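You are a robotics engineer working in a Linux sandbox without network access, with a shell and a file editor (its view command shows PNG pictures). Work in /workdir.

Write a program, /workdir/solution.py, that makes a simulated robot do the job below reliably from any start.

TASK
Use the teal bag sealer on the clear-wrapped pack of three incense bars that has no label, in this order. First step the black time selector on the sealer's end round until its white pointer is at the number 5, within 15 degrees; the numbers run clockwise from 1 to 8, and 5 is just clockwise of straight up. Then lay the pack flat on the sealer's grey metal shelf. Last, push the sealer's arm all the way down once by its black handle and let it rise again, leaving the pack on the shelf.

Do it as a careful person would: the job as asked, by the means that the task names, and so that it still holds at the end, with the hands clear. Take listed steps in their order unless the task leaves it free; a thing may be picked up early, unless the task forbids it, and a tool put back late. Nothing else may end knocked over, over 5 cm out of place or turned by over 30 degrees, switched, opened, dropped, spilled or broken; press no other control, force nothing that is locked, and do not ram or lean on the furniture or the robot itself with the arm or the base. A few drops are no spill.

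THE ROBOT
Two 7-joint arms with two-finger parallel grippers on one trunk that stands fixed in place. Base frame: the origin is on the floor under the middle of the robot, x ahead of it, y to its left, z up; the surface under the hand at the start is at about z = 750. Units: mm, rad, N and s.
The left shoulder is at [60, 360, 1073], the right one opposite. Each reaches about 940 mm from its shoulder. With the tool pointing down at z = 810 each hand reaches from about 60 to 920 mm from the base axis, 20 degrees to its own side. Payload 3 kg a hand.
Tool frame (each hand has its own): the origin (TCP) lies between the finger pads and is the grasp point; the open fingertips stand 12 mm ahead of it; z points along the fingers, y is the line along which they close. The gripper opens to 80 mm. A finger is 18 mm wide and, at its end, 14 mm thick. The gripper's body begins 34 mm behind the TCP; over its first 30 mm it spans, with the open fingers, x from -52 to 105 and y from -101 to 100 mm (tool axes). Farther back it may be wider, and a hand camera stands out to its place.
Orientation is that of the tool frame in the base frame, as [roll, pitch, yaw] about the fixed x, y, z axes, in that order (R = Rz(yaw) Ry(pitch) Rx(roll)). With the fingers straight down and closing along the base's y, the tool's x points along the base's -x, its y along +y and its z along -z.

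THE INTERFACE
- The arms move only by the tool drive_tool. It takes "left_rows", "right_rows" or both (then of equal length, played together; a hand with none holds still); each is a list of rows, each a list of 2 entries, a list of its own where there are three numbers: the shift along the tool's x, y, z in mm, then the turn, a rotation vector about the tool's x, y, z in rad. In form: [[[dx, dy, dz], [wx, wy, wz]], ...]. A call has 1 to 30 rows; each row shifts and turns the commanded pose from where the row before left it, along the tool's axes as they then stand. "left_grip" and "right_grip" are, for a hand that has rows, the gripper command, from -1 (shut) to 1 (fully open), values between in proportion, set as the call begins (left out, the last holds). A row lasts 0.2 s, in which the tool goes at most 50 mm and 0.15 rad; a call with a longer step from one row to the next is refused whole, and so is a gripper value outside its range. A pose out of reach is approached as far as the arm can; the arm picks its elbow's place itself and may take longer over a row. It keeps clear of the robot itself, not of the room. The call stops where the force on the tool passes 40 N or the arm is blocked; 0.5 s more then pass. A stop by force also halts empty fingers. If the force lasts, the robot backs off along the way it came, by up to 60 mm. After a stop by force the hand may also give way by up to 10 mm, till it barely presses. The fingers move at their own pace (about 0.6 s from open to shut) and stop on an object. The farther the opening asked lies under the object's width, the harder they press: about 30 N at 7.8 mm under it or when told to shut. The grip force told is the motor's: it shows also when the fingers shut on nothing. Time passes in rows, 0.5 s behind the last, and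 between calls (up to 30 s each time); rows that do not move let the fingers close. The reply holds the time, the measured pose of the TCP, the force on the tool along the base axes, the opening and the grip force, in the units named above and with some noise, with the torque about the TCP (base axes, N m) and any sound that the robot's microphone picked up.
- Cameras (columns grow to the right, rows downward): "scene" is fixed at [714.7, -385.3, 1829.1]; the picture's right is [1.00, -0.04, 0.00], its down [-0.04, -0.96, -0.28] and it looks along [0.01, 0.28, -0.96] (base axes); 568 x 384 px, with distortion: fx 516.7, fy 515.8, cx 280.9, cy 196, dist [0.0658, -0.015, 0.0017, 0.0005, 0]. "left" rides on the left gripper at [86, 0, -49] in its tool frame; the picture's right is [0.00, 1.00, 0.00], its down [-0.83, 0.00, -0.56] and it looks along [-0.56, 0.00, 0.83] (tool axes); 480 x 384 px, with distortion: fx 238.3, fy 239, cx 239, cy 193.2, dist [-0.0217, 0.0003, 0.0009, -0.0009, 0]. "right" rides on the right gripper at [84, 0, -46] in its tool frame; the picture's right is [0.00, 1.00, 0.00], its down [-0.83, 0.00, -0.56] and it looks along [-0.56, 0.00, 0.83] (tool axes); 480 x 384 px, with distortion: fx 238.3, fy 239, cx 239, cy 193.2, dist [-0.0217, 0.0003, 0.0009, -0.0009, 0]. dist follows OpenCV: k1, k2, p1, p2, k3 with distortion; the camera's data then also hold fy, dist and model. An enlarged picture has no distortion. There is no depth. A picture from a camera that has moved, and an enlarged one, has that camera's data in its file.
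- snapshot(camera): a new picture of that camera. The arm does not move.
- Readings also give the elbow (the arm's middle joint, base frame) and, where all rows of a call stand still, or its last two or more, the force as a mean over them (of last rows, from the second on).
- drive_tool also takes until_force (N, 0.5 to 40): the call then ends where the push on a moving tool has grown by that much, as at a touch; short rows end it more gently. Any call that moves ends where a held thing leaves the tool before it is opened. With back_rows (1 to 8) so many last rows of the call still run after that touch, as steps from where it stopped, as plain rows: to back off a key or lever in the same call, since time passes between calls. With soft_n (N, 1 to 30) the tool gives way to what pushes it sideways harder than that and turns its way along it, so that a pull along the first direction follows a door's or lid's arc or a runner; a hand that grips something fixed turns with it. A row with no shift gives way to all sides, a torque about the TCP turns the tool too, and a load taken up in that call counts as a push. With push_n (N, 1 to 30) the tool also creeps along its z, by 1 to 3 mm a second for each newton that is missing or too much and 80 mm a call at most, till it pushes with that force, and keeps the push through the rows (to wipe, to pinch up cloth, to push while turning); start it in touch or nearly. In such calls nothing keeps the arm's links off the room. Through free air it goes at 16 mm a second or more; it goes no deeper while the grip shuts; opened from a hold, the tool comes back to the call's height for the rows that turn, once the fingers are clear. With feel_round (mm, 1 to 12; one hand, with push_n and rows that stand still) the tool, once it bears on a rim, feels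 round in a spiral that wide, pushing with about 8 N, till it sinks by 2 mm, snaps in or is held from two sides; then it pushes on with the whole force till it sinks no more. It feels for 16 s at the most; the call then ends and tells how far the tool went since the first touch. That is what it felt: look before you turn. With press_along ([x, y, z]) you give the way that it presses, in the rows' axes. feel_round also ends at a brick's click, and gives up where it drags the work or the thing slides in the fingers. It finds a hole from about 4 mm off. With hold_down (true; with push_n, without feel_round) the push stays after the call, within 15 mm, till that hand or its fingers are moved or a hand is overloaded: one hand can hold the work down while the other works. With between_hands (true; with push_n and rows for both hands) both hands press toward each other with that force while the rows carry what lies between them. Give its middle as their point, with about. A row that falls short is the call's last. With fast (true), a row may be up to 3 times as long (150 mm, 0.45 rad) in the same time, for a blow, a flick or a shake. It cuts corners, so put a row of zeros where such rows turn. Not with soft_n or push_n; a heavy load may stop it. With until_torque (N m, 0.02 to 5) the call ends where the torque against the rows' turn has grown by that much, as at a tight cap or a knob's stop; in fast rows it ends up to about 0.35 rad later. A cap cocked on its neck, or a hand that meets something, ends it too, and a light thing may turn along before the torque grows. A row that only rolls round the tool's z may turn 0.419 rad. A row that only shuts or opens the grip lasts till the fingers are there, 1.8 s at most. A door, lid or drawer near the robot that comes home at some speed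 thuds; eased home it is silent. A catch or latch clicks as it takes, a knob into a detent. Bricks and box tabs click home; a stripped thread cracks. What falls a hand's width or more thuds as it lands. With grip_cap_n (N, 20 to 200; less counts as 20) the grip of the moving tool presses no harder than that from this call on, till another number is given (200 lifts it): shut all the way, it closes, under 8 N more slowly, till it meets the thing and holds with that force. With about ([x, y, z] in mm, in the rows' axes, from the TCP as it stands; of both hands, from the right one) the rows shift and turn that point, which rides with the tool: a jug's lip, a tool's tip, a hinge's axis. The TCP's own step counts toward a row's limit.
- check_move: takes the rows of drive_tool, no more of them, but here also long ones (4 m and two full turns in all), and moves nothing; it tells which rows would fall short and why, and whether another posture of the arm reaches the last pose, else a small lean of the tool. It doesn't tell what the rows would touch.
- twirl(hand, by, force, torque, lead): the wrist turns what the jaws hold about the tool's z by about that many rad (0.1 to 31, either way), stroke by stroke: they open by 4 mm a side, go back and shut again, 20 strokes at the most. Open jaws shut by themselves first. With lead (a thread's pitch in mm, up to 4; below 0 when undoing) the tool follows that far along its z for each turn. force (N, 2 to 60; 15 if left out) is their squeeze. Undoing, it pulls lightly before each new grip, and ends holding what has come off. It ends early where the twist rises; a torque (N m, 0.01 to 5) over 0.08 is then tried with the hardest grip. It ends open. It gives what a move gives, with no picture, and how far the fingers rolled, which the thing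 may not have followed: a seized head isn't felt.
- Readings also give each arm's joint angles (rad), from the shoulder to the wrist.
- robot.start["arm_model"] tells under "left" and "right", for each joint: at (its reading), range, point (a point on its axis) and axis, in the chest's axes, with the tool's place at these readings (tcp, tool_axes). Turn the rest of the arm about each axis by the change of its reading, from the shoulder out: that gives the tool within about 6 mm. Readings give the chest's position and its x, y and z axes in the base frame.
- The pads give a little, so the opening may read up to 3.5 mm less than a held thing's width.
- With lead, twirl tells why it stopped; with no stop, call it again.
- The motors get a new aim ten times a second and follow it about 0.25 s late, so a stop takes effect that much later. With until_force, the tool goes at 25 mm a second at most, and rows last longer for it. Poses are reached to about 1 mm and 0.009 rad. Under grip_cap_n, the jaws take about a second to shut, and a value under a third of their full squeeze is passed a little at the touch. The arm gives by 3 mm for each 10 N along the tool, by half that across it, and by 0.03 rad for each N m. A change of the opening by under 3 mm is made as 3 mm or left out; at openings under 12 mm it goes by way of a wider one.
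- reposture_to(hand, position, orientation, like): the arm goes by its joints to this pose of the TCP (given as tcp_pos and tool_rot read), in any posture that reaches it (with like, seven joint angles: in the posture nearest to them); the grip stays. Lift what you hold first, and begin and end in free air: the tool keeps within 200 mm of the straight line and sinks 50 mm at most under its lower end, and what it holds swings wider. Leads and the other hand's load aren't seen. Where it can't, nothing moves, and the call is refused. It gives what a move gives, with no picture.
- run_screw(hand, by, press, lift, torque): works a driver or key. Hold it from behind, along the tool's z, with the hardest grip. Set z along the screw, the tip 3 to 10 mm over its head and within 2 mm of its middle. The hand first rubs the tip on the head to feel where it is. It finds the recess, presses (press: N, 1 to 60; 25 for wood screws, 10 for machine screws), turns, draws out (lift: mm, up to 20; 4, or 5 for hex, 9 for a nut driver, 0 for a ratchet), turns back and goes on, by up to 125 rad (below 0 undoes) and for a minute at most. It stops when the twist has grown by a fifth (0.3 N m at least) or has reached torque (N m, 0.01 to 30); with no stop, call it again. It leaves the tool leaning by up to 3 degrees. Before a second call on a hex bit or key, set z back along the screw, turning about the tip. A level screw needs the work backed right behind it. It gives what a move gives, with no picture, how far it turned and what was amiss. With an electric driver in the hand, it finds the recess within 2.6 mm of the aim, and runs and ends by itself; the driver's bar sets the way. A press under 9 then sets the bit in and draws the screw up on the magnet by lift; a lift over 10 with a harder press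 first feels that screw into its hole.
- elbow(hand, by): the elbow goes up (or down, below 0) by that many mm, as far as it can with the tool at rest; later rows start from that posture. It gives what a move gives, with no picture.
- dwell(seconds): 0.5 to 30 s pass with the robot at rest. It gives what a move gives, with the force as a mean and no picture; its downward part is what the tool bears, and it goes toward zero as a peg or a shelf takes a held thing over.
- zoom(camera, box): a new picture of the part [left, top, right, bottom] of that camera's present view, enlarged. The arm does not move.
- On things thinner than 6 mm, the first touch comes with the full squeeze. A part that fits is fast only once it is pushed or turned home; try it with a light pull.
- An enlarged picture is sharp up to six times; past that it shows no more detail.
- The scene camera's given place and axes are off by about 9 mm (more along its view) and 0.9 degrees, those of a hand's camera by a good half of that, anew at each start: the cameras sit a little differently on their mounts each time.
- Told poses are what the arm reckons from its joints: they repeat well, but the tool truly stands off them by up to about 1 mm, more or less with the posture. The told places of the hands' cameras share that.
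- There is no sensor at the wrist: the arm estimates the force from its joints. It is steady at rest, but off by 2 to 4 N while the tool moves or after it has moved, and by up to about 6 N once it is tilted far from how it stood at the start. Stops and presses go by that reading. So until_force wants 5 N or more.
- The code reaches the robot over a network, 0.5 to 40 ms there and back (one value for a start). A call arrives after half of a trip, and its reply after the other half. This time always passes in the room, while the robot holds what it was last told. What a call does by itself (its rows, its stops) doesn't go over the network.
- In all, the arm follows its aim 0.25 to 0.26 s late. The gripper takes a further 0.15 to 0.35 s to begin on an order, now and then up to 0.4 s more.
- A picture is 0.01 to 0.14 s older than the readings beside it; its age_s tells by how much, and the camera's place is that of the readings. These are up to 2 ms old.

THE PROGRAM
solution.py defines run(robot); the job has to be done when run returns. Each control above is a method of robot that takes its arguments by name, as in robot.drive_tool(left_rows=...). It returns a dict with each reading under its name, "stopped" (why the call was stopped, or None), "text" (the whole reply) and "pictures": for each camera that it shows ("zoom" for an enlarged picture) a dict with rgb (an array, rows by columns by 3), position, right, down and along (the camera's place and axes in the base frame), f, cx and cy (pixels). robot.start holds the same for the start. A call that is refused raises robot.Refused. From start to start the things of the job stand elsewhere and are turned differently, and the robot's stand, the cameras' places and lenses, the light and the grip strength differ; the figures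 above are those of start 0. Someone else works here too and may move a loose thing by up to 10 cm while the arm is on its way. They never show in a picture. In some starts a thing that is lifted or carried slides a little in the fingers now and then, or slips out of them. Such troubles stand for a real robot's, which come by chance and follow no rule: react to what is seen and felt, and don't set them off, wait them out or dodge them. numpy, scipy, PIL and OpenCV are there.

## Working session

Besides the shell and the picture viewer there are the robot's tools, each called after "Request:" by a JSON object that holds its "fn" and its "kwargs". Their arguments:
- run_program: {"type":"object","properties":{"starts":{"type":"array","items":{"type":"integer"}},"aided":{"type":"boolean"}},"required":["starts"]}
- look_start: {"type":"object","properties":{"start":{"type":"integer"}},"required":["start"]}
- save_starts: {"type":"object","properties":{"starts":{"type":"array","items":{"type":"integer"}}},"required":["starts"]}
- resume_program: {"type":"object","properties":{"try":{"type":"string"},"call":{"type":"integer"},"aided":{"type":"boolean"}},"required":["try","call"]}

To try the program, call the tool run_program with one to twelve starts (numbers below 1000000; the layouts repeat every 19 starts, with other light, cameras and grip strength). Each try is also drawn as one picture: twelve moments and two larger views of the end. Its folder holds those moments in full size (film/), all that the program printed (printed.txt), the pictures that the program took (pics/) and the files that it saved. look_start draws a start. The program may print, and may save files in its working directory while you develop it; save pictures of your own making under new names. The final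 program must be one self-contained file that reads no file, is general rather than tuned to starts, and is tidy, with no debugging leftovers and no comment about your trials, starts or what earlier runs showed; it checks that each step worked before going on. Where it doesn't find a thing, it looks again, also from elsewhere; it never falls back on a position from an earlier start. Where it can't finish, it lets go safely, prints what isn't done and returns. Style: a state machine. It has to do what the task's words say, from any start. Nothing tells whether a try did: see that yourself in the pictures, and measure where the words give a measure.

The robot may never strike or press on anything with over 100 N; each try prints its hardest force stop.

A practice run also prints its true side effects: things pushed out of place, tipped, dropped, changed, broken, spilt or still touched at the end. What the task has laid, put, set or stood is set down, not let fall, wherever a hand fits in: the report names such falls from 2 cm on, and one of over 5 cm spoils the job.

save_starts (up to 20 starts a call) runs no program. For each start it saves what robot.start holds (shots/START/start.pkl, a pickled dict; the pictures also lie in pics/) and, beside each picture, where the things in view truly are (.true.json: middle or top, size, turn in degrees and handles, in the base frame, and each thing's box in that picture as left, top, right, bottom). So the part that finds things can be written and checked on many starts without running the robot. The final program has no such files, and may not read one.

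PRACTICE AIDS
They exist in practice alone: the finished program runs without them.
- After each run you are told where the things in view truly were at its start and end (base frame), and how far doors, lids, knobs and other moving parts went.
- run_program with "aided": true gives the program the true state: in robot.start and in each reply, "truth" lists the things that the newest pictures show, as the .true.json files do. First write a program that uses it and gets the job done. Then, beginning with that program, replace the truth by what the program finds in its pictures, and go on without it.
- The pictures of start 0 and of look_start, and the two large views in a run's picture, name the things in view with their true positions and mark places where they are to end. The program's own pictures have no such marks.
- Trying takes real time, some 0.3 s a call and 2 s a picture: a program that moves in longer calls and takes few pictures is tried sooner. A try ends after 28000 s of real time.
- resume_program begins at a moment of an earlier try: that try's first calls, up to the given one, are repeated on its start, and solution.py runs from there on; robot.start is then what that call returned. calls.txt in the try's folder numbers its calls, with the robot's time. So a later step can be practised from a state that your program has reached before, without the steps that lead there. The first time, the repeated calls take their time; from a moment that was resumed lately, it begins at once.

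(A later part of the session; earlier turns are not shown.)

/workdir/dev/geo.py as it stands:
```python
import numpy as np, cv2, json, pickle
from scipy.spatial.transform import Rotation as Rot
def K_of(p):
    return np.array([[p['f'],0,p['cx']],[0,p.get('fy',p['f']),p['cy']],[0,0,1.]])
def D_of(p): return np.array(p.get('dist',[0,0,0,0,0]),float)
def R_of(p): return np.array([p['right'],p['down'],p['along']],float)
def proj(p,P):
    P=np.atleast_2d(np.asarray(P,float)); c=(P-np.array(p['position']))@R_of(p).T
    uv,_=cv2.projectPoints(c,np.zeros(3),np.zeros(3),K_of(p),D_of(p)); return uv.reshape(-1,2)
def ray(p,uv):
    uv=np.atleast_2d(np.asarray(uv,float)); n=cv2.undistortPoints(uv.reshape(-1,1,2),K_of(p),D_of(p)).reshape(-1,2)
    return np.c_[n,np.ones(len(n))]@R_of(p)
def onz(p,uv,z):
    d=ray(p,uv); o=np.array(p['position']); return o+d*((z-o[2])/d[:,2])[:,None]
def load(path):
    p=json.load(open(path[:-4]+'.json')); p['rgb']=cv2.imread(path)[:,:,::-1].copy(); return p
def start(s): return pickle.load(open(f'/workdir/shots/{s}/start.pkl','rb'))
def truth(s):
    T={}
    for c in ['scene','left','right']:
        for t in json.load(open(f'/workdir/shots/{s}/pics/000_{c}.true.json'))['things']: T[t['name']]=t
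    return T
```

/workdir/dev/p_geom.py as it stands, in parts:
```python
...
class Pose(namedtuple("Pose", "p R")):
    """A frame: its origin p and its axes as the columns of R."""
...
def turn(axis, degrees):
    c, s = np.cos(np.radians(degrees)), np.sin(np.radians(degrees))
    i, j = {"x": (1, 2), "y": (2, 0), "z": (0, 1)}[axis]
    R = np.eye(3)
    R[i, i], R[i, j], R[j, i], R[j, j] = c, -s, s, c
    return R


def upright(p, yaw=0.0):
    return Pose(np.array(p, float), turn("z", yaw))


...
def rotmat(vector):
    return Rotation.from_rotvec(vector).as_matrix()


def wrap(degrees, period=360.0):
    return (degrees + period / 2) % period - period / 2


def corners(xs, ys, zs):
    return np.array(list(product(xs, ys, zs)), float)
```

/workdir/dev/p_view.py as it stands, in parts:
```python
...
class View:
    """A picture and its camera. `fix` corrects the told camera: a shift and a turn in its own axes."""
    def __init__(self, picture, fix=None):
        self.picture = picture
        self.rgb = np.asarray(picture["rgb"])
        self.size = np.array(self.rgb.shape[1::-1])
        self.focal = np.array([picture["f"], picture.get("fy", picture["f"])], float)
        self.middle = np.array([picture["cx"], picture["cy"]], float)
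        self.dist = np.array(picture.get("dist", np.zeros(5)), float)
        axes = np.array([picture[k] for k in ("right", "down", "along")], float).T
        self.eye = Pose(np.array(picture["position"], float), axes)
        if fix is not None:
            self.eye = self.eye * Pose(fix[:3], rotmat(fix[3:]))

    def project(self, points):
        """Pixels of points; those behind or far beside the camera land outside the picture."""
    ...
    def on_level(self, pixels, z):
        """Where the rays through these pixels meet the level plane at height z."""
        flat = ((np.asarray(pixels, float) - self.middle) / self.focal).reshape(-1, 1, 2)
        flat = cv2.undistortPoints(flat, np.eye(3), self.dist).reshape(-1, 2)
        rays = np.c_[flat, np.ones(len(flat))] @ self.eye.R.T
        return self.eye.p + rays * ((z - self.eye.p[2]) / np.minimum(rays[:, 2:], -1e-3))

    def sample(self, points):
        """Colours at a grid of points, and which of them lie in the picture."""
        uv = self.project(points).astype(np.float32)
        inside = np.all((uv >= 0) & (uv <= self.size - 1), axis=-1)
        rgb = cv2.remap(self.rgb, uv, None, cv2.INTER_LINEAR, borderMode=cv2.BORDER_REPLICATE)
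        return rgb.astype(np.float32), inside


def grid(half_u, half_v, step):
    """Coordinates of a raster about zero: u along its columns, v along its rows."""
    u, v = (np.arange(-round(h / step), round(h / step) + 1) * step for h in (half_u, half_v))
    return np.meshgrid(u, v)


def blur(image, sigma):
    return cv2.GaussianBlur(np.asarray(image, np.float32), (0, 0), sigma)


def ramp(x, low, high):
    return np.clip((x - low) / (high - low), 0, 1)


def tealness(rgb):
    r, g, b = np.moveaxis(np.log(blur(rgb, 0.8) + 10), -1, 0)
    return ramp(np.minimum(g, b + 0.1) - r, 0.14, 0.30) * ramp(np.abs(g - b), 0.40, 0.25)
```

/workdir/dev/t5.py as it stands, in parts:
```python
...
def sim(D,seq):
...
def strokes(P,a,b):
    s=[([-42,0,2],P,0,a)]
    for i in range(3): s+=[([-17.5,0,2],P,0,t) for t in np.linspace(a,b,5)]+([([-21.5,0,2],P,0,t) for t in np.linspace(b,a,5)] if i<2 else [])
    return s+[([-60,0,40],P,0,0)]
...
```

```bash
cd /workdir/dev; python3 - <<'EOF'
src=open('t5.py').read().split("opts={")[0]
exec(src)
def star(P,ey,a,b,c=(-55,0,35)):
    c=list(c)
    return [([-70,0,300],85),([-60,0,150],75),(c,P,ey,0),(c,P,25,0),(c,P,0,0),(c,P,-25,0),(c,P,0,0),(c,P,0,b),(c,P,0,a)]+strokes(P,a,b)
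for P,ey,a,b in [(72,0,-25,14),(72,12,-25,14),(72,25,-25,14),(72,12,-27,3),(72,0,-27,3)]:
    print(P,ey,a,b)
    for x,y in [(550,-310),(550,-360),(600,-310),(600,-360),(650,-310),(750,-310)]:
        print('  ',x,y,*sim(np.array([x,y,783.]),star(P,ey,a,b)))
EOF
```

```text
72 0 -25 14
   550 -310 {'el': 122.75, 'wr': 112.38, 'lim': 0.25, 'err': 0.0, 'wx': -124.33} [ 0.46  0.26 -0.45  2.74 -0.62 -0.17  0.66]
   550 -360 {'el': 125.13, 'wr': 176.47, 'lim': 0.24, 'err': 0.0, 'wx': -163.14} [-0.07  0.23  0.12  2.78  0.23 -0.18 -0.19]
   600 -310 {'el': 106.49, 'wr': 162.97, 'lim': 0.41, 'err': 0.0, 'wx': -152.67} [ 0.24  0.3  -0.15  2.62 -0.17 -0.1   0.27]
   600 -360 {'el': 130.96, 'wr': 191.35, 'lim': 0.4, 'err': 0.0, 'wx': -164.17} [ 0.01  0.3   0.01  2.63  0.09 -0.1  -0.07]
   650 -310 {'el': 115.7, 'wr': 180.1, 'lim': 0.54, 'err': 0.0, 'wx': -154.07} [ 0.18  0.38 -0.09  2.46 -0.08 -0.01  0.18]
   750 -310 {'el': 141.36, 'wr': 192.42, 'lim': 0.72, 'err': 0.0, 'wx': -155.36} [ 0.12  0.56 -0.04  2.11 -0.04  0.16  0.13]
72 12 -25 14
   550 -310 {'el': 110.54, 'wr': 197.67, 'lim': 0.25, 'err': 0.0, 'wx': -144.91} [ 0.16  0.26  0.18  2.67  1.01 -0.17 -0.7 ]
   550 -360 {'el': 119.03, 'wr': 244.44, 'lim': 0.1, 'err': 0.0, 'wx': -36.39} [-0.16  0.34  0.37  2.41  2.09 -0.2  -1.95]
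   600 -310 {'el': 116.77, 'wr': 193.48, 'lim': 0.41, 'err': 0.0, 'wx': -162.34} [ 0.29  0.31 -0.1   2.61  0.36 -0.09 -0.16]
   600 -360 {'el': 151.59, 'wr': 227.46, 'lim': 0.4, 'err': 0.0, 'wx': -149.21} [ 0.06  0.31  0.05  2.6   0.57 -0.09 -0.47]
   650 -310 {'el': 126.79, 'wr': 195.36, 'lim': 0.54, 'err': 0.0, 'wx': -160.62} [ 0.24  0.38 -0.11  2.46  0.14 -0.01  0.01]
   750 -310 {'el': 148.48, 'wr': 197.11, 'lim': 0.72, 'err': 0.0, 'wx': -157.36} [ 0.15  0.56 -0.06  2.11  0.02  0.16  0.08]
72 25 -25 14
   550 -310 {'el': 102.06, 'wr': 224.83, 'lim': 0.0, 'err': 10.83, 'wx': -76.48} [ 0.    0.34  0.36  2.45  1.88 -0.23 -1.59]
   550 -360 {'el': 138.56, 'wr': 243.92, 'lim': 0.0, 'err': 8.82, 'wx': -89.31} [-0.22  0.28  0.44  2.64  1.2  -0.19 -1.03]
   600 -310 {'el': 132.3, 'wr': 227.16, 'lim': 0.41, 'err': 0.0, 'wx': -145.94} [ 0.37  0.32 -0.11  2.57  0.71 -0.07 -0.45]
   600 -360 {'el': 166.11, 'wr': 244.51, 'lim': 0.41, 'err': 0.0, 'wx': -133.97} [ 0.12  0.31  0.03  2.57  0.77 -0.08 -0.63]
   650 -310 {'el': 140.21, 'wr': 211.35, 'lim': 0.54, 'err': 0.0, 'wx': -159.57} [ 0.3   0.39 -0.14  2.45  0.32 -0.01 -0.14]
   750 -310 {'el': 155.88, 'wr': 201.86, 'lim': 0.73, 'err': 0.0, 'wx': -159.09} [ 0.18  0.56 -0.09  2.11  0.08  0.16  0.03]
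72 12 -27 3
   550 -310 {'el': 150.31, 'wr': 197.67, 'lim': 0.25, 'err': 0.0, 'wx': -145.45} [ 0.16  0.26  0.18  2.68  1.01 -0.17 -0.7 ]
   550 -360 {'el': 215.32, 'wr': 244.44, 'lim': 0.03, 'err': 0.0, 'wx': -51.39} [-0.17  0.33  0.38  2.42  2.07 -0.2  -1.94]
   600 -310 {'el': 149.36, 'wr': 193.48, 'lim': 0.41, 'err': 0.0, 'wx': -163.81} [ 0.29  0.31 -0.1   2.61  0.32 -0.09 -0.13]
   600 -360 {'el': 184.26, 'wr': 227.46, 'lim': 0.4, 'err': 0.0, 'wx': -154.65} [ 0.07  0.31  0.05  2.6   0.58 -0.09 -0.47]
   650 -310 {'el': 151.31, 'wr': 195.36, 'lim': 0.54, 'err': 0.0, 'wx': -159.66} [ 0.23  0.38 -0.11  2.46  0.1  -0.01  0.03]
   750 -310 {'el': 157.47, 'wr': 197.11, 'lim': 0.73, 'err': 0.0, 'wx': -156.39} [ 0.14  0.56 -0.06  2.11  0.01  0.16  0.09]
72 0 -27 3
   550 -310 {'el': 122.75, 'wr': 128.06, 'lim': 0.25, 'err': 0.0, 'wx': -113.48} [ 0.47  0.27 -0.51  2.7  -0.84 -0.17  0.86]
   550 -360 {'el': 157.62, 'wr': 176.47, 'lim': 0.24, 'err': 0.0, 'wx': -162.3} [-0.08  0.23  0.14  2.78  0.27 -0.18 -0.22]
   600 -310 {'el': 130.75, 'wr': 162.97, 'lim': 0.41, 'err': 0.0, 'wx': -150.87} [ 0.23  0.31 -0.16  2.62 -0.22 -0.09  0.31]
   600 -360 {'el': 160.58, 'wr': 191.35, 'lim': 0.4, 'err': 0.0, 'wx': -163.93} [ 0.01  0.3   0.01  2.63  0.08 -0.1  -0.06]
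   650 -310 {'el': 137.47, 'wr': 180.1, 'lim': 0.55, 'err': 0.0, 'wx': -152.29} [ 0.16  0.38 -0.08  2.46 -0.13 -0.01  0.22]
   750 -310 {'el': 150.23, 'wr': 192.42, 'lim': 0.73, 'err': 0.0, 'wx': -154.21} [ 0.11  0.56 -0.03  2.11 -0.06  0.16  0.14]
```

```bash
cd /workdir/dev; cat > p_model.py <<'EOF'
# ---------------------------------------------------------------- the things of the job

TABLE_Z = 750.0
AXIS_HEIGHT = 33.0                  # of the knob's axis above the table
DECK = 29.0                         # top of the sealer's body and shelf, above the knob's axis
PLATE_HALF = np.array([33.1, 23.1])
PLATE_CORNERS = corners([0], [-PLATE_HALF[0], PLATE_HALF[0]], [-PLATE_HALF[1], PLATE_HALF[1]])
KNOB_WIDTH, KNOB_LENGTH = 24.0, 16.5
NUMBER_FIVE = 270 / 7 / 2           # degrees clockwise of straight up: eight numbers span 270
HINGE = np.array([297.0, 0.0, 46.0])
ARM_SWING = 30.0
HANDLE_SPOT = np.array([-252.0, 0.0, 29.0])     # middle of the handle's top, in the arm's frame
WALL_Y = -245.0                     # the wall runs along the table on the side away from the shelf

BODY = ((0, 320), (-38, 38), (-28, DECK))
HINGE_BLOCK = ((262, 320), (-22, 22), (DECK, 60))
SHELF = ((25, 245), (39, 235), (-AXIS_HEIGHT, DECK))
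ARM_BAR = ((-288, 0), (-16, 16), (-10, 10))
HANDLE = ((-292, -212), (-25, 25), (9, 29))
SHELF_MIDDLE = np.mean(SHELF[:2], axis=1)

PACK_HALF = np.array([83.0, 24.5])  # with its wrap
BARS_HALF = np.array([75.5, 22.5])
PACK_HEIGHT = 12.0
ROLL_RADIUS, ROLL_HEIGHT = 47.5, 48.0


def arm_frame(raised=ARM_SWING):
    return Pose(HINGE, turn("y", raised))


EOF
python3 - <<'EOF'
s=open('p_view.py').read()
s=s[:s.index('def tealness')]
s=s.replace('''    def sample(self, points):
        """Colours at a grid of points, and which of them lie in the picture."""
        uv = self.project(points).astype(np.float32)
        inside = np.all((uv >= 0) & (uv <= self.size - 1), axis=-1)
        rgb = cv2.remap(self.rgb, uv, None, cv2.INTER_LINEAR, borderMode=cv2.BORDER_REPLICATE)
        return rgb.astype(np.float32), inside
''','''    def sample(self, image, points):
        """Values of one of this view's maps at a raster of points, and which of them it shows."""
        uv = self.project(points).astype(np.float32)
        inside = np.all((uv >= 0) & (uv <= self.size - 1), axis=-1)
        return cv2.remap(image, uv, None, cv2.INTER_LINEAR, borderMode=cv2.BORDER_REPLICATE), inside
''').replace('''        self.rgb = np.asarray(picture["rgb"])
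        self.size = np.array(self.rgb.shape[1::-1])
''','''        self.rgb = blur(picture["rgb"], 0.7)
        self.size = np.array(self.rgb.shape[1::-1])
        r, g, b = np.moveaxis(np.log(self.rgb + 10), -1, 0)
        self.bright = (r + g + b) / 3
        self.green, self.blue = g - r, b - g
        self.yellow = -self.blue - 0.5 * self.green
''')
s+='''def climb(score, start, steps, halvings):
    """Pattern search for the greatest score near `start`."""
    best, steps = np.array(start, float), np.array(steps, float)
    value = score(best)
    for _ in range(halvings):
        for _ in range(15):
            tries = best + np.vstack([np.diag(steps), -np.diag(steps)])
            values = [score(t) for t in tries]
            if max(values) <= value:
                break
            best, value = tries[np.argmax(values)], max(values)
        steps /= 2
    return best, value


def peaks(score, count, spacing):
    """Row and column of the highest maxima that lie at least `spacing` cells apart."""
    score, found = score.copy(), []
    for _ in range(count):
        _, _, _, (col, row) = cv2.minMaxLoc(score)
        found.append((row, col))
        cv2.circle(score, (col, row), spacing, -9.0, -1)
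    return found


def level_points(u, v, z):
    return np.stack(np.broadcast_arrays(u, v, z), -1)


'''
open('p_view.py','w').write(s)
EOF
cat > p_sealer.py <<'EOF'
# ---------------------------------------------------------------- seeing the sealer

TEAL, STRIP = 1, 2


def draw_sealer(view, sealer):
    """The picture's pixels that the teal parts and the orange sealing strip would cover."""
    arm = sealer * arm_frame()
    parts = [(sealer, BODY, TEAL)]
    if sealer.local(view.eye.p)[0] < 0:
        parts.append((sealer, ((0, 0), (-33, 33), (-23, 23)), 0))
    parts += [(sealer, SHELF[:2] + ((DECK, DECK),), 0),
              (sealer, ((25, 245), (-22, 22), (DECK, DECK)), 0),
              (sealer, ((25, 245), (-15, 15), (DECK, DECK + 1)), STRIP),
              (sealer, HINGE_BLOCK, TEAL)]
    top = [(arm, ARM_BAR, TEAL), (arm, HANDLE, 0)]
    parts += top if arm.local(view.eye.p)[2] > HANDLE[2][0] else top[::-1]
    points = np.array([frame.at(corners(*box)) for frame, box, _ in parts])
    labels = np.zeros(view.size[::-1], np.uint8)
    for outline, (_, _, label) in zip(np.round(view.project(points) * 16).astype(np.int32), parts):
        cv2.fillConvexPoly(labels, cv2.convexHull(outline), label, cv2.LINE_8, 4)
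    return labels


def sealer_colours(view):
    """How teal and how orange each pixel is, against the tint of the picture's bright parts."""
    pale = (view.bright > np.percentile(view.bright, 70)) & (view.rgb.max(-1) < 250)
    green, blue = (blur(c, 0.7) - (np.median(c[pale]) if pale.any() else 0) for c in (view.green, view.blue))
    teal = ramp(green, 0.13, 0.25) * ramp(np.abs(blue - 0.06), 0.25, 0.15)
    return teal.astype(np.float32), ramp(-blue, 0.12, 0.28).astype(np.float32)


def find_sealer(views, z, guess=None):
    """The sealer's pose that best explains the teal in these views, or None."""
    seen = [(view, *sealer_colours(view)) for view in views]
    seen = [(view, teal, orange, teal.sum()) for view, teal, orange in seen if teal.sum() > 150]
    if not seen:
        return None

    def pose(x):
        return upright([x[0], x[1], z], x[2]) * upright([-160, 0, 0])

    def overlaps(x):
        for view, teal, orange, teal_area in seen:
            labels = draw_sealer(view, pose(x))
            body, strip = (cv2.compare(labels, label, cv2.CMP_EQ) for label in (TEAL, STRIP))
            body_area, strip_area = cv2.countNonZero(body), cv2.countNonZero(strip)
            hit = cv2.mean(teal, body)[0] * body_area + cv2.mean(orange, strip)[0] * strip_area
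            yield 2 * hit / (teal_area + body_area + 2 * strip_area)

    def score(x):
        return sum(overlaps(x))

    starts = [] if guess is None else [np.r_[guess.at([160, 0, 0])[:2], guess.yaw]]
    for view, teal, _, _ in seen:
        row, col = peaks(blur(teal, 12), 1, 1)[0]
        spot = view.on_level([col, row], z + DECK)[0]
        starts += [np.r_[spot[:2] + turn("z", yaw)[:2, 0] * along, yaw]
                   for yaw in range(0, 360, 20) for along in (-110, 0, 110)]
    rough = [climb(score, x, (24, 24, 8), 2) for x in sorted(starts, key=score)[-5:]]
    best, _ = climb(score, max(rough, key=lambda r: r[1])[0], (8, 8, 2), 5)
    return pose(best) if max(overlaps(best)) > 0.62 else None


def on_face(sealer, y, z, x=0.0):
    return sealer.at(level_points(x, y, z))


def fit_line(along, across):
    """Slope and offset of the line that most points agree with, and the share that do."""
    i, j = np.triu_indices(len(along), 3)
    slopes = (across[j] - across[i]) / (along[j] - along[i])
    offsets = across[i] - slopes * along[i]
    near = np.abs(slopes[:, None] * along + offsets[:, None] - across) < 0.35
    best = near[np.argmax(near.sum(1))]
    return np.polyfit(along[best], across[best], 1), best.mean()


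def find_plate(view, sealer):
    """Pixels of the corners of the white number plate in its teal frame, or None."""
    step = 0.5
    y, z = grid(80, 65, step)
    green, _ = view.sample(view.green, on_face(sealer, y, z))
    contrast, centre, half = 0.13, None, None
    for scale in np.arange(0.84, 1.2, 0.04):
        size = scale * PLATE_HALF
        u, v = grid(size[0] + 4, size[1] + 4, step)
        depth = np.minimum(size[0] - np.abs(u), size[1] - np.abs(v))
        frame, rim = (depth < -0.5) & (depth > -3.6), (depth > 0.5) & (depth < 5)
        kernel = (frame / frame.sum() - rim / rim.sum()).astype(np.float32)
        _, value, _, (col, row) = cv2.minMaxLoc(cv2.filter2D(green, -1, kernel))
        if value > contrast:
            contrast, centre, half = value, np.array([y[row, col], z[row, col]]), size
    if centre is None:
        return None

    edges = {}
    for axis, sign in product((0, 1), (-1, 1)):
        depth, along = grid(4, 0.85 * half[1 - axis], 0.1)
        across, along = centre[axis] + sign * (half[axis] + depth), centre[1 - axis] + along
        points = on_face(sealer, across, along) if axis == 0 else on_face(sealer, along, across)
        rgb, inside = view.sample(view.rgb, points)
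        tint = cv2.GaussianBlur(rgb[..., 1:].mean(-1) - 1.5 * rgb[..., 0], (0, 0), 3, sigmaY=6)
        rise = (np.gradient(tint, axis=1) * inside)[::12]
        edges[axis, sign], share = fit_line(along[::12, 0], across[0, rise.argmax(1)])
        if share < 0.45 or inside[:, inside.shape[1] // 2].mean() < 0.6:
            return None
    found = []
    for side, end in product((-1, 1), repeat=2):
        (a, b), (c, d) = edges[0, side], edges[1, end]
        found.append(np.linalg.solve([[1, -a], [-c, 1]], [b, d]))
    return view.project(on_face(sealer, *np.transpose(found)))


def fit_plate(sightings, sealer, calibrate):
    """The sealer's pose from (view, plate corners) pairs; with `calibrate` also the camera's fix.

    Returns the pose, the fix and the misfit in mm. Each view may be off by a little on its own.
    """
    def errors(x):
        points = upright(x[:3], x[3]).at(PLATE_CORNERS)
        fix = Pose(x[4:7], rotmat(np.radians(x[7:10])))
        for (view, pixels), slack in zip(sightings, x[10:].reshape(-1, 3)):
            told = view.eye.at((view.eye * fix).local(points + slack))
            yield (view.project(told) - pixels).ravel() * np.linalg.norm(view.eye.p - x[:3]) / view.focal[0]

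    def residuals(x):
        height, spread = (TABLE_Z + AXIS_HEIGHT, 1.0) if calibrate else (sealer.p[2], 1e-3)
        lift = x[2] - height
        return np.r_[np.concatenate(list(errors(x))) / 0.08, x[10:] / 0.5, x[4:7] / (5 * spread),
                     x[7:10] / (0.5 * spread), wrap(x[3] - sealer.yaw) / 3, 3 * np.tanh(lift / 3)]

    start = np.r_[sealer.p, sealer.yaw, np.zeros(6 + 3 * len(sightings))]
    x = least_squares(residuals, start, x_scale="jac").x
    misfit = max(np.abs(np.concatenate(list(errors(x)))).max(), np.abs(x[10:]).max() / 2)
    return upright(x[:3], x[3]), np.r_[x[4:7], np.radians(x[7:10])], misfit


def read_pointer(view, sealer):
    """Degrees clockwise of straight up of the white bar on the knob's front, or None."""
    angles = np.radians(np.arange(-180, 180))[:, None]
    radii = np.linspace(3.5, 10, 14)

    def band(offset, centre):
        y = -radii * np.sin(angles) + offset * np.cos(angles) + centre[0]
        z = radii * np.cos(angles) + offset * np.sin(angles) + centre[1]
        return view.sample(view.bright, on_face(sealer, y, z, -KNOB_LENGTH))[0]

    best, found = 0.35, None
    for centre in product(np.arange(-1.5, 1.6, 0.25), (-1.0, 0.0, 1.0)):
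        bar = (band(-0.9, centre) + band(0.9, centre)) / 2
        contrast = (bar - (band(-1.9, centre) + band(1.9, centre)) / 2).mean(1)
        if contrast.max() > best:
            best, found = contrast.max(), float(np.degrees(angles[contrast.argmax(), 0]))
    return found


EOF
cat > p_pack.py <<'EOF'
# ---------------------------------------------------------------- seeing the pack and the tape roll
# The pack's frame lies in the middle of its top, with x along its bars.

def pack_outline():
    """Points round the bars' outline, their outward normals, and the side that each is on."""
    along, across = np.linspace(-66, 66, 15), np.linspace(-15, 15, 5)
    points, normals, sides = [], [], []
    for side, (axis, sign) in enumerate(product((0, 1), (-1, 1))):
        for t in (across, along)[axis]:
            point, normal = np.array([t, t, -2.0]), np.zeros(3)
            point[axis], normal[axis] = sign * BARS_HALF[axis], sign
            points.append(point)
            normals.append(normal)
            sides.append(side)
    return np.array(points), np.array(normals), np.array(sides)


OUTLINE, OUTWARD, OUTLINE_SIDE = pack_outline()


def seen_outline(view, pack):
    """The outline as this camera sees it: where a side of the bars shows, it lies lower."""
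    shows = np.sum((pack.local(view.eye.p) - OUTLINE) * OUTWARD, axis=1) > 0
    return OUTLINE - 6.0 * shows[:, None] * UP


def pack_quality(view, pack):
    """How much yellower than all round it a pack at this pose is, all over."""
    u, v = grid(BARS_HALF[0] - 6, 15, 3)
    bars, inside = view.sample(view.yellow, pack.at(level_points(u, v, -1.0)))
    if inside.mean() < 0.75:
        return 0.0
    cells = cv2.blur(bars, (5, 3))[inside]
    ring = seen_outline(view, pack)[:, None] + OUTWARD[:, None] * np.arange(6, 12)[:, None]
    around, shown = view.sample(view.yellow, pack.at(ring))
    sides = [np.median(around[on]) for on in (shown & (OUTLINE_SIDE == s)[:, None] for s in range(4)) if on.any()]
    return np.percentile(cells, 12) - max(sides) if len(sides) > 2 else 0.0


def fit_pack(views, pack, free=False):
    """Move the pack's pose onto the edges in these views. If `free`, height and tilt may change too."""
    depths = np.arange(-14, 14.1, 0.5)
    start, x = pack, np.zeros(6)

    def pose(x):
        return start * Pose(x[:3], rotmat(np.radians(x[3:])))

    def residuals(x):
        pack, misses = pose(x), []
        for eye, edge, outline, normal in edges:
            eye, edge = pack.local(eye), pack.local(edge)
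            hit = eye + (edge - eye) * ((outline[:, 2] - eye[2]) / (edge[:, 2] - eye[2]))[:, None]
            misses.append(np.sum((hit - outline) * normal, axis=1))
        return np.r_[np.concatenate(misses), x / ((40, 40, 15, 8, 12, 30) if free else (40, 40, .01, .01, .01, 30))]

    for reach in (12, 7, 4):
        edges = []
        for view in views:
            outline = seen_outline(view, pack)
            rays = outline[:, None] + OUTWARD[:, None] * depths[:, None]
            beside = np.cross(UP, OUTWARD)[:, None]
            samples = [view.sample(view.yellow, pack.at(rays + beside * t)) for t in (-3, -1.5, 0, 1.5, 3)]
            profile = cv2.GaussianBlur(np.mean([s[0] for s in samples], axis=0), (0, 0), 3, sigmaY=0.01)
            fall = -np.gradient(profile, axis=1) * samples[2][1] * (np.abs(depths) <= reach)
            clear = fall.max(1) > max(0.35 * np.median(fall.max(1)), 1e-3)
            edge = pack.at(rays[np.arange(len(rays)), fall.argmax(1)])
            edges.append((view.eye.p, edge[clear], outline[clear], OUTWARD[clear]))
        x = least_squares(residuals, x, loss="soft_l1", x_scale="jac").x
        pack = pose(x)
    return pack


def find_pack(view, centre, radius, z):
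    """Quality and pose of the best likeness of the pack with its top at height z near `centre`."""
    step = 3.0
    u, v = grid(radius + 100, radius + 100, step)
    yellow, inside = view.sample(view.yellow, level_points(u + centre[0], v + centre[1], z))
    yellow = np.where(inside, yellow, np.median(view.yellow)).astype(np.float32)
    a, b = grid(93, 93, step)
    yaws, scores = np.arange(0, 180, 6), []
    for yaw in yaws:
        local = upright([0, 0, 0], yaw).local(level_points(a, b, 0.0))
        depth = np.min(BARS_HALF - np.abs(local[..., :2]), axis=-1)
        bars, ring = depth > 1, (depth < -2) & (depth > -14)
        scores.append(cv2.filter2D(yellow, -1, (bars / bars.sum() - ring / ring.sum()).astype(np.float32)))
    score = np.where(inside & (np.hypot(u, v) <= radius), np.max(scores, axis=0), -1).astype(np.float32)
    best = (0.0, None)
    for row, col in peaks(score, 7, 14):
        if score[row, col] > 0.04:
            yaw = yaws[np.argmax([s[row, col] for s in scores])]
            pack = fit_pack([view], upright([u[row, col] + centre[0], v[row, col] + centre[1], z], yaw))
            best = max(best, (pack_quality(view, pack), pack), key=lambda found: found[0])
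    return best


def find_roll(view, centre, radius, z):
    """Middle of the tape roll, by its pale rim at height z near `centre`, or None."""
    step = 2.0
    u, v = grid(radius + 60, radius + 60, step)
    bright, inside = view.sample(view.bright, level_points(u + centre[0], v + centre[1], z))
    a, b = grid(56, 56, step)
    r, sector = np.hypot(a, b), (np.arctan2(b, a) / (2 * np.pi) * 12 % 12).astype(int)
    contrasts = []
    for k in range(12):
        rim, hole, outside = (cv2.filter2D(bright, -1, (band / band.sum()).astype(np.float32))
                              for band in ((sector == k) & (r > lo) & (r < hi)
                                           for lo, hi in ((40.5, 46), (31, 36), (50, 55))))
        contrasts.append(np.minimum(rim - hole, rim - outside))
    score = (np.sort(contrasts, axis=0)[4] * inside).astype(np.float32)
    row, col = peaks(score, 1, 1)[0]
    return np.array([u[row, col] + centre[0], v[row, col] + centre[1]]) if score[row, col] > 0.2 else None


EOF
cat > t6.py <<'EOF'
import pickle,time,sys
from geo import start,truth
exec(''.join(open(f'/workdir/dev/p_{n}.py').read() for n in ('head','geom','model','view','sealer','pack')))
np.set_printoptions(precision=1,suppress=True,linewidth=200)
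for s in map(int,sys.argv[1:]):
    st=start(s);T=truth(s);d=T['sealer time dial'];S=upright(d['pivot'],np.degrees(np.arctan2(d['axis'][1],d['axis'][0])));pk=T['unlabelled incense pack']
    V={c:View(p) for c,p in st['pictures'].items()}
    t=time.time();f=find_sealer(list(V.values()),783);t=time.time()-t
    out=f'{s} {t:.1f}s sealer '+('None' if f is None else f'{S.local(f.p)[:2]} {wrap(f.yaw-S.yaw):.1f}')
    for c,v in V.items():
        q,p=find_pack(v,S.at([0,300,0]),450,762);r=find_roll(v,S.at([-50,350,0]),300,798)
        out+=f' | {c[0]} {q:.2f} '+('None' if p is None else f'{np.linalg.norm(p.p[:2]-pk["centre"][:2]):.0f} {wrap(p.yaw-pk["yaw"]-90,180):.0f}')+' roll '+('-' if r is None else f'{np.linalg.norm(r-S.at([-163,439,0])[:2]):.0f}')
    print(out)
EOF
python3 t6.py $(seq 0 18)
```

```text
0 1.2s sealer [-1.6 -3.6] 0.8 | s 0.28 29 -0 roll 28 | r 0.17 12 0 roll 12 | l 0.01 357 -63 roll 9
1 0.9s sealer [-6.1 -2.3] -0.5 | s 0.29 28 -1 roll 25 | r 0.22 12 0 roll - | l 0.15 4 -1 roll 7
2 0.9s sealer [1.1 7. ] -1.1 | s 0.28 12 0 roll - | r 0.14 14 -0 roll 17 | l 0.15 10 -0 roll 9
3 0.7s sealer [-4.8 -4.5] -1.0 | s 0.29 9 -2 roll - | r 0.21 10 0 roll - | l 0.27 5 -1 roll -
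4 0.9s sealer [3.7 2.3] 0.5 | s 0.31 5 -1 roll 7 | r 0.20 8 -0 roll 13 | l 0.22 6 -1 roll 3
5 1.2s sealer [-0.6  5.6] -2.0 | s 0.23 41 -0 roll 38 | r 0.00 None roll - | l 0.00 None roll -
6 0.8s sealer [  5.7 -13.3] 0.5 | s 0.30 15 2 roll 18 | r 0.13 9 1 roll 3 | l 0.11 10 1 roll 4
7 0.9s sealer [-4.8  0.3] -0.1 | s 0.29 5 0 roll 5 | r 0.00 None roll - | l 0.19 7 -3 roll 5
8 1.2s sealer [-7.4 -1.6] -0.4 | s 0.30 14 -1 roll 13 | r 0.22 5 -0 roll - | l 0.28 2 -0 roll -
9 0.8s sealer [-0.2 -6.8] 0.9 | s 0.22 18 -0 roll 19 | r 0.00 None roll - | l 0.00 None roll -
10 0.8s sealer [-4.9 -7.1] 1.0 | s 0.30 28 -0 roll - | r 0.00 None roll - | l 0.24 8 -0 roll -
11 0.8s sealer [-1.1  6.8] 1.2 | s 0.23 19 1 roll 19 | r 0.00 None roll 13 | l 0.12 12 1 roll 9
12 0.9s sealer [2.7 0.4] 1.1 | s 0.24 11 3 roll 10 | r 0.17 4 0 roll - | l 0.17 5 1 roll 5
13 0.8s sealer [ 4.7 -5.8] 0.0 | s 0.29 12 1 roll 12 | r 0.20 3 1 roll 1 | l 0.18 8 -1 roll 9
14 0.9s sealer [-3.9  8.1] -0.4 | s 0.27 16 -1 roll 19 | r 0.00 None roll - | l 0.11 8 -0 roll 9
15 0.9s sealer [-2.8 -8.3] 0.6 | s 0.34 17 -0 roll 17 | r 0.00 None roll - | l 0.20 8 -1 roll 9
16 0.8s sealer [ 4.4 -7.2] 1.4 | s 0.32 8 1 roll - | r 0.27 378 26 roll 12 | l 0.27 5 -1 roll -
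17 0.8s sealer [ 2.1 -4.6] 0.2 | s 0.32 4 0 roll - | r 0.20 411 40 roll - | l 0.28 7 0 roll -
18 1.0s sealer [ 6.6 -6.9] 0.4 | s 0.25 16 -1 roll 23 | r 0.00 None roll - | l 0.21 11 -1 roll 11
```

```bash
cd /workdir; ls; ls dev runs; cat dev/p_head.py dev/p_geom.py dev/p_model.py dev/p_view.py
```

```text
dev
pics
runs
shots
solution.py
start0
dev:
fix14.pkl
fix7.pkl
fix9.pkl
geo.py
h0.png
h1.png
kin.py
m.png
m1.py
mont.py
p_geom.py
p_head.py
p_model.py
p_pack.py
p_plate.py
p_sealer.py
p_view.py
scene0.png
scene1.png
t1.py
t2.py
t3.py
t4.py
t5.py
t6.py
x1.py
x2.py
x3.py
xlib.py

runs:
002_start1
003_start0
004_start0
005_start0
006_start14
006_start7
006_start9
"""Set the bag sealer's time selector to 5, lay the unlabelled pack on its shelf, press its arm once.

Lengths are in mm. The sealer's frame has its origin where the knob's axis leaves the number plate,
x along the sealer toward its hinge, y toward the shelf and z up.
"""
from collections import namedtuple
from itertools import product

import cv2
import numpy as np
from scipy.optimize import least_squares
from scipy.spatial.transform import Rotation

# ---------------------------------------------------------------- geometry

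UP = np.array([0.0, 0.0, 1.0])


class Pose(namedtuple("Pose", "p R")):
    """A frame: its origin p and its axes as the columns of R."""

    def at(self, local):
        return np.asarray(local, float) @ self.R.T + self.p

    def local(self, points):
        return (np.asarray(points, float) - self.p) @ self.R

    def __mul__(self, other):
        return Pose(self.at(other.p), self.R @ other.R)

    def shifted(self, by):
        return Pose(self.p + np.asarray(by, float), self.R)

    def inverse(self):
        return Pose(-self.p @ self.R, self.R.T)

    @property
    def yaw(self):
        return np.degrees(np.arctan2(self.R[1, 0], self.R[0, 0]))


def turn(axis, degrees):
    c, s = np.cos(np.radians(degrees)), np.sin(np.radians(degrees))
    i, j = {"x": (1, 2), "y": (2, 0), "z": (0, 1)}[axis]
    R = np.eye(3)
    R[i, i], R[i, j], R[j, i], R[j, j] = c, -s, s, c
    return R


def upright(p, yaw=0.0):
    return Pose(np.array(p, float), turn("z", yaw))


def hand_down(p, yaw=0.0, lean=0.0):
    """Tool pose with the fingers down, leaning toward `yaw`, and the camera on the side behind."""
    return Pose(np.array(p, float), turn("z", yaw) @ turn("y", 180 - lean))


def rotvec(R):
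    return Rotation.from_matrix(R).as_rotvec()


def rotmat(vector):
    return Rotation.from_rotvec(vector).as_matrix()


def wrap(degrees, period=360.0):
    return (degrees + period / 2) % period - period / 2


def corners(xs, ys, zs):
    return np.array(list(product(xs, ys, zs)), float)


# ---------------------------------------------------------------- the things of the job

TABLE_Z = 750.0
AXIS_HEIGHT = 33.0                  # of the knob's axis above the table
DECK = 29.0                         # top of the sealer's body and shelf, above the knob's axis
PLATE_HALF = np.array([33.1, 23.1])
PLATE_CORNERS = corners([0], [-PLATE_HALF[0], PLATE_HALF[0]], [-PLATE_HALF[1], PLATE_HALF[1]])
KNOB_WIDTH, KNOB_LENGTH = 24.0, 16.5
NUMBER_FIVE = 270 / 7 / 2           # degrees clockwise of straight up: eight numbers span 270
HINGE = np.array([297.0, 0.0, 46.0])
ARM_SWING = 30.0
HANDLE_SPOT = np.array([-252.0, 0.0, 29.0])     # middle of the handle's top, in the arm's frame
WALL_Y = -245.0                     # the wall runs along the table on the side away from the shelf

BODY = ((0, 320), (-38, 38), (-28, DECK))
HINGE_BLOCK = ((262, 320), (-22, 22), (DECK, 60))
SHELF = ((25, 245), (39, 235), (-AXIS_HEIGHT, DECK))
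ARM_BAR = ((-288, 0), (-16, 16), (-10, 10))
HANDLE = ((-292, -212), (-25, 25), (9, 29))
SHELF_MIDDLE = np.mean(SHELF[:2], axis=1)

PACK_HALF = np.array([83.0, 24.5])  # with its wrap
BARS_HALF = np.array([75.5, 22.5])
PACK_HEIGHT = 12.0
ROLL_RADIUS, ROLL_HEIGHT = 47.5, 48.0


def arm_frame(raised=ARM_SWING):
    return Pose(HINGE, turn("y", raised))


# ---------------------------------------------------------------- pictures

class View:
    """A picture and its camera. `fix` corrects the told camera: a shift and a turn in its own axes."""

    def __init__(self, picture, fix=None):
        self.picture = picture
        self.rgb = blur(picture["rgb"], 0.7)
        self.size = np.array(self.rgb.shape[1::-1])
        r, g, b = np.moveaxis(np.log(self.rgb + 10), -1, 0)
        self.bright = (r + g + b) / 3
        self.green, self.blue = g - r, b - g
        self.yellow = -self.blue - 0.5 * self.green
        self.focal = np.array([picture["f"], picture.get("fy", picture["f"])], float)
        self.middle = np.array([picture["cx"], picture["cy"]], float)
        self.dist = np.array(picture.get("dist", np.zeros(5)), float)
        axes = np.array([picture[k] for k in ("right", "down", "along")], float).T
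        self.eye = Pose(np.array(picture["position"], float), axes)
        if fix is not None:
            self.eye = self.eye * Pose(fix[:3], rotmat(fix[3:]))

    def project(self, points):
        """Pixels of points; those behind or far beside the camera land outside the picture."""
        c = self.eye.local(points)
        depth = np.maximum(c[..., 2], np.hypot(c[..., 0], c[..., 1]) / 2 + 1e-6)
        x, y = c[..., 0] / depth, c[..., 1] / depth
        k1, k2, p1, p2, k3 = self.dist
        r2 = np.minimum(x * x + y * y, 2.0)
        radial = 1 + r2 * (k1 + r2 * (k2 + r2 * k3))
        u = x * radial + 2 * p1 * x * y + p2 * (r2 + 2 * x * x)
        v = y * radial + 2 * p2 * x * y + p1 * (r2 + 2 * y * y)
        return np.stack([u, v], -1) * self.focal + self.middle

    def on_level(self, pixels, z):
        """Where the rays through these pixels meet the level plane at height z."""
        flat = ((np.asarray(pixels, float) - self.middle) / self.focal).reshape(-1, 1, 2)
        flat = cv2.undistortPoints(flat, np.eye(3), self.dist).reshape(-1, 2)
        rays = np.c_[flat, np.ones(len(flat))] @ self.eye.R.T
        return self.eye.p + rays * ((z - self.eye.p[2]) / np.minimum(rays[:, 2:], -1e-3))

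    def sample(self, image, points):
        """Values of one of this view's maps at a raster of points, and which of them it shows."""
        uv = self.project(points).astype(np.float32)
        inside = np.all((uv >= 0) & (uv <= self.size - 1), axis=-1)
        return cv2.remap(image, uv, None, cv2.INTER_LINEAR, borderMode=cv2.BORDER_REPLICATE), inside


def grid(half_u, half_v, step):
    """Coordinates of a raster about zero: u along its columns, v along its rows."""
    u, v = (np.arange(-round(h / step), round(h / step) + 1) * step for h in (half_u, half_v))
    return np.meshgrid(u, v)


def blur(image, sigma):
    return cv2.GaussianBlur(np.asarray(image, np.float32), (0, 0), sigma)


def ramp(x, low, high):
    return np.clip((x - low) / (high - low), 0, 1)


def climb(score, start, steps, halvings):
    """Pattern search for the greatest score near `start`."""
    best, steps = np.array(start, float), np.array(steps, float)
    value = score(best)
    for _ in range(halvings):
        for _ in range(15):
            tries = best + np.vstack([np.diag(steps), -np.diag(steps)])
            values = [score(t) for t in tries]
            if max(values) <= value:
                break
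            best, value = tries[np.argmax(values)], max(values)
        steps /= 2
    return best, value


def peaks(score, count, spacing):
    """Row and column of the highest maxima that lie at least `spacing` cells apart."""
    score, found = score.copy(), []
    for _ in range(count):
        _, _, _, (col, row) = cv2.minMaxLoc(score)
        found.append((row, col))
        cv2.circle(score, (col, row), spacing, -9.0, -1)
    return found


def level_points(u, v, z):
    return np.stack(np.broadcast_arrays(u, v, z), -1)
```

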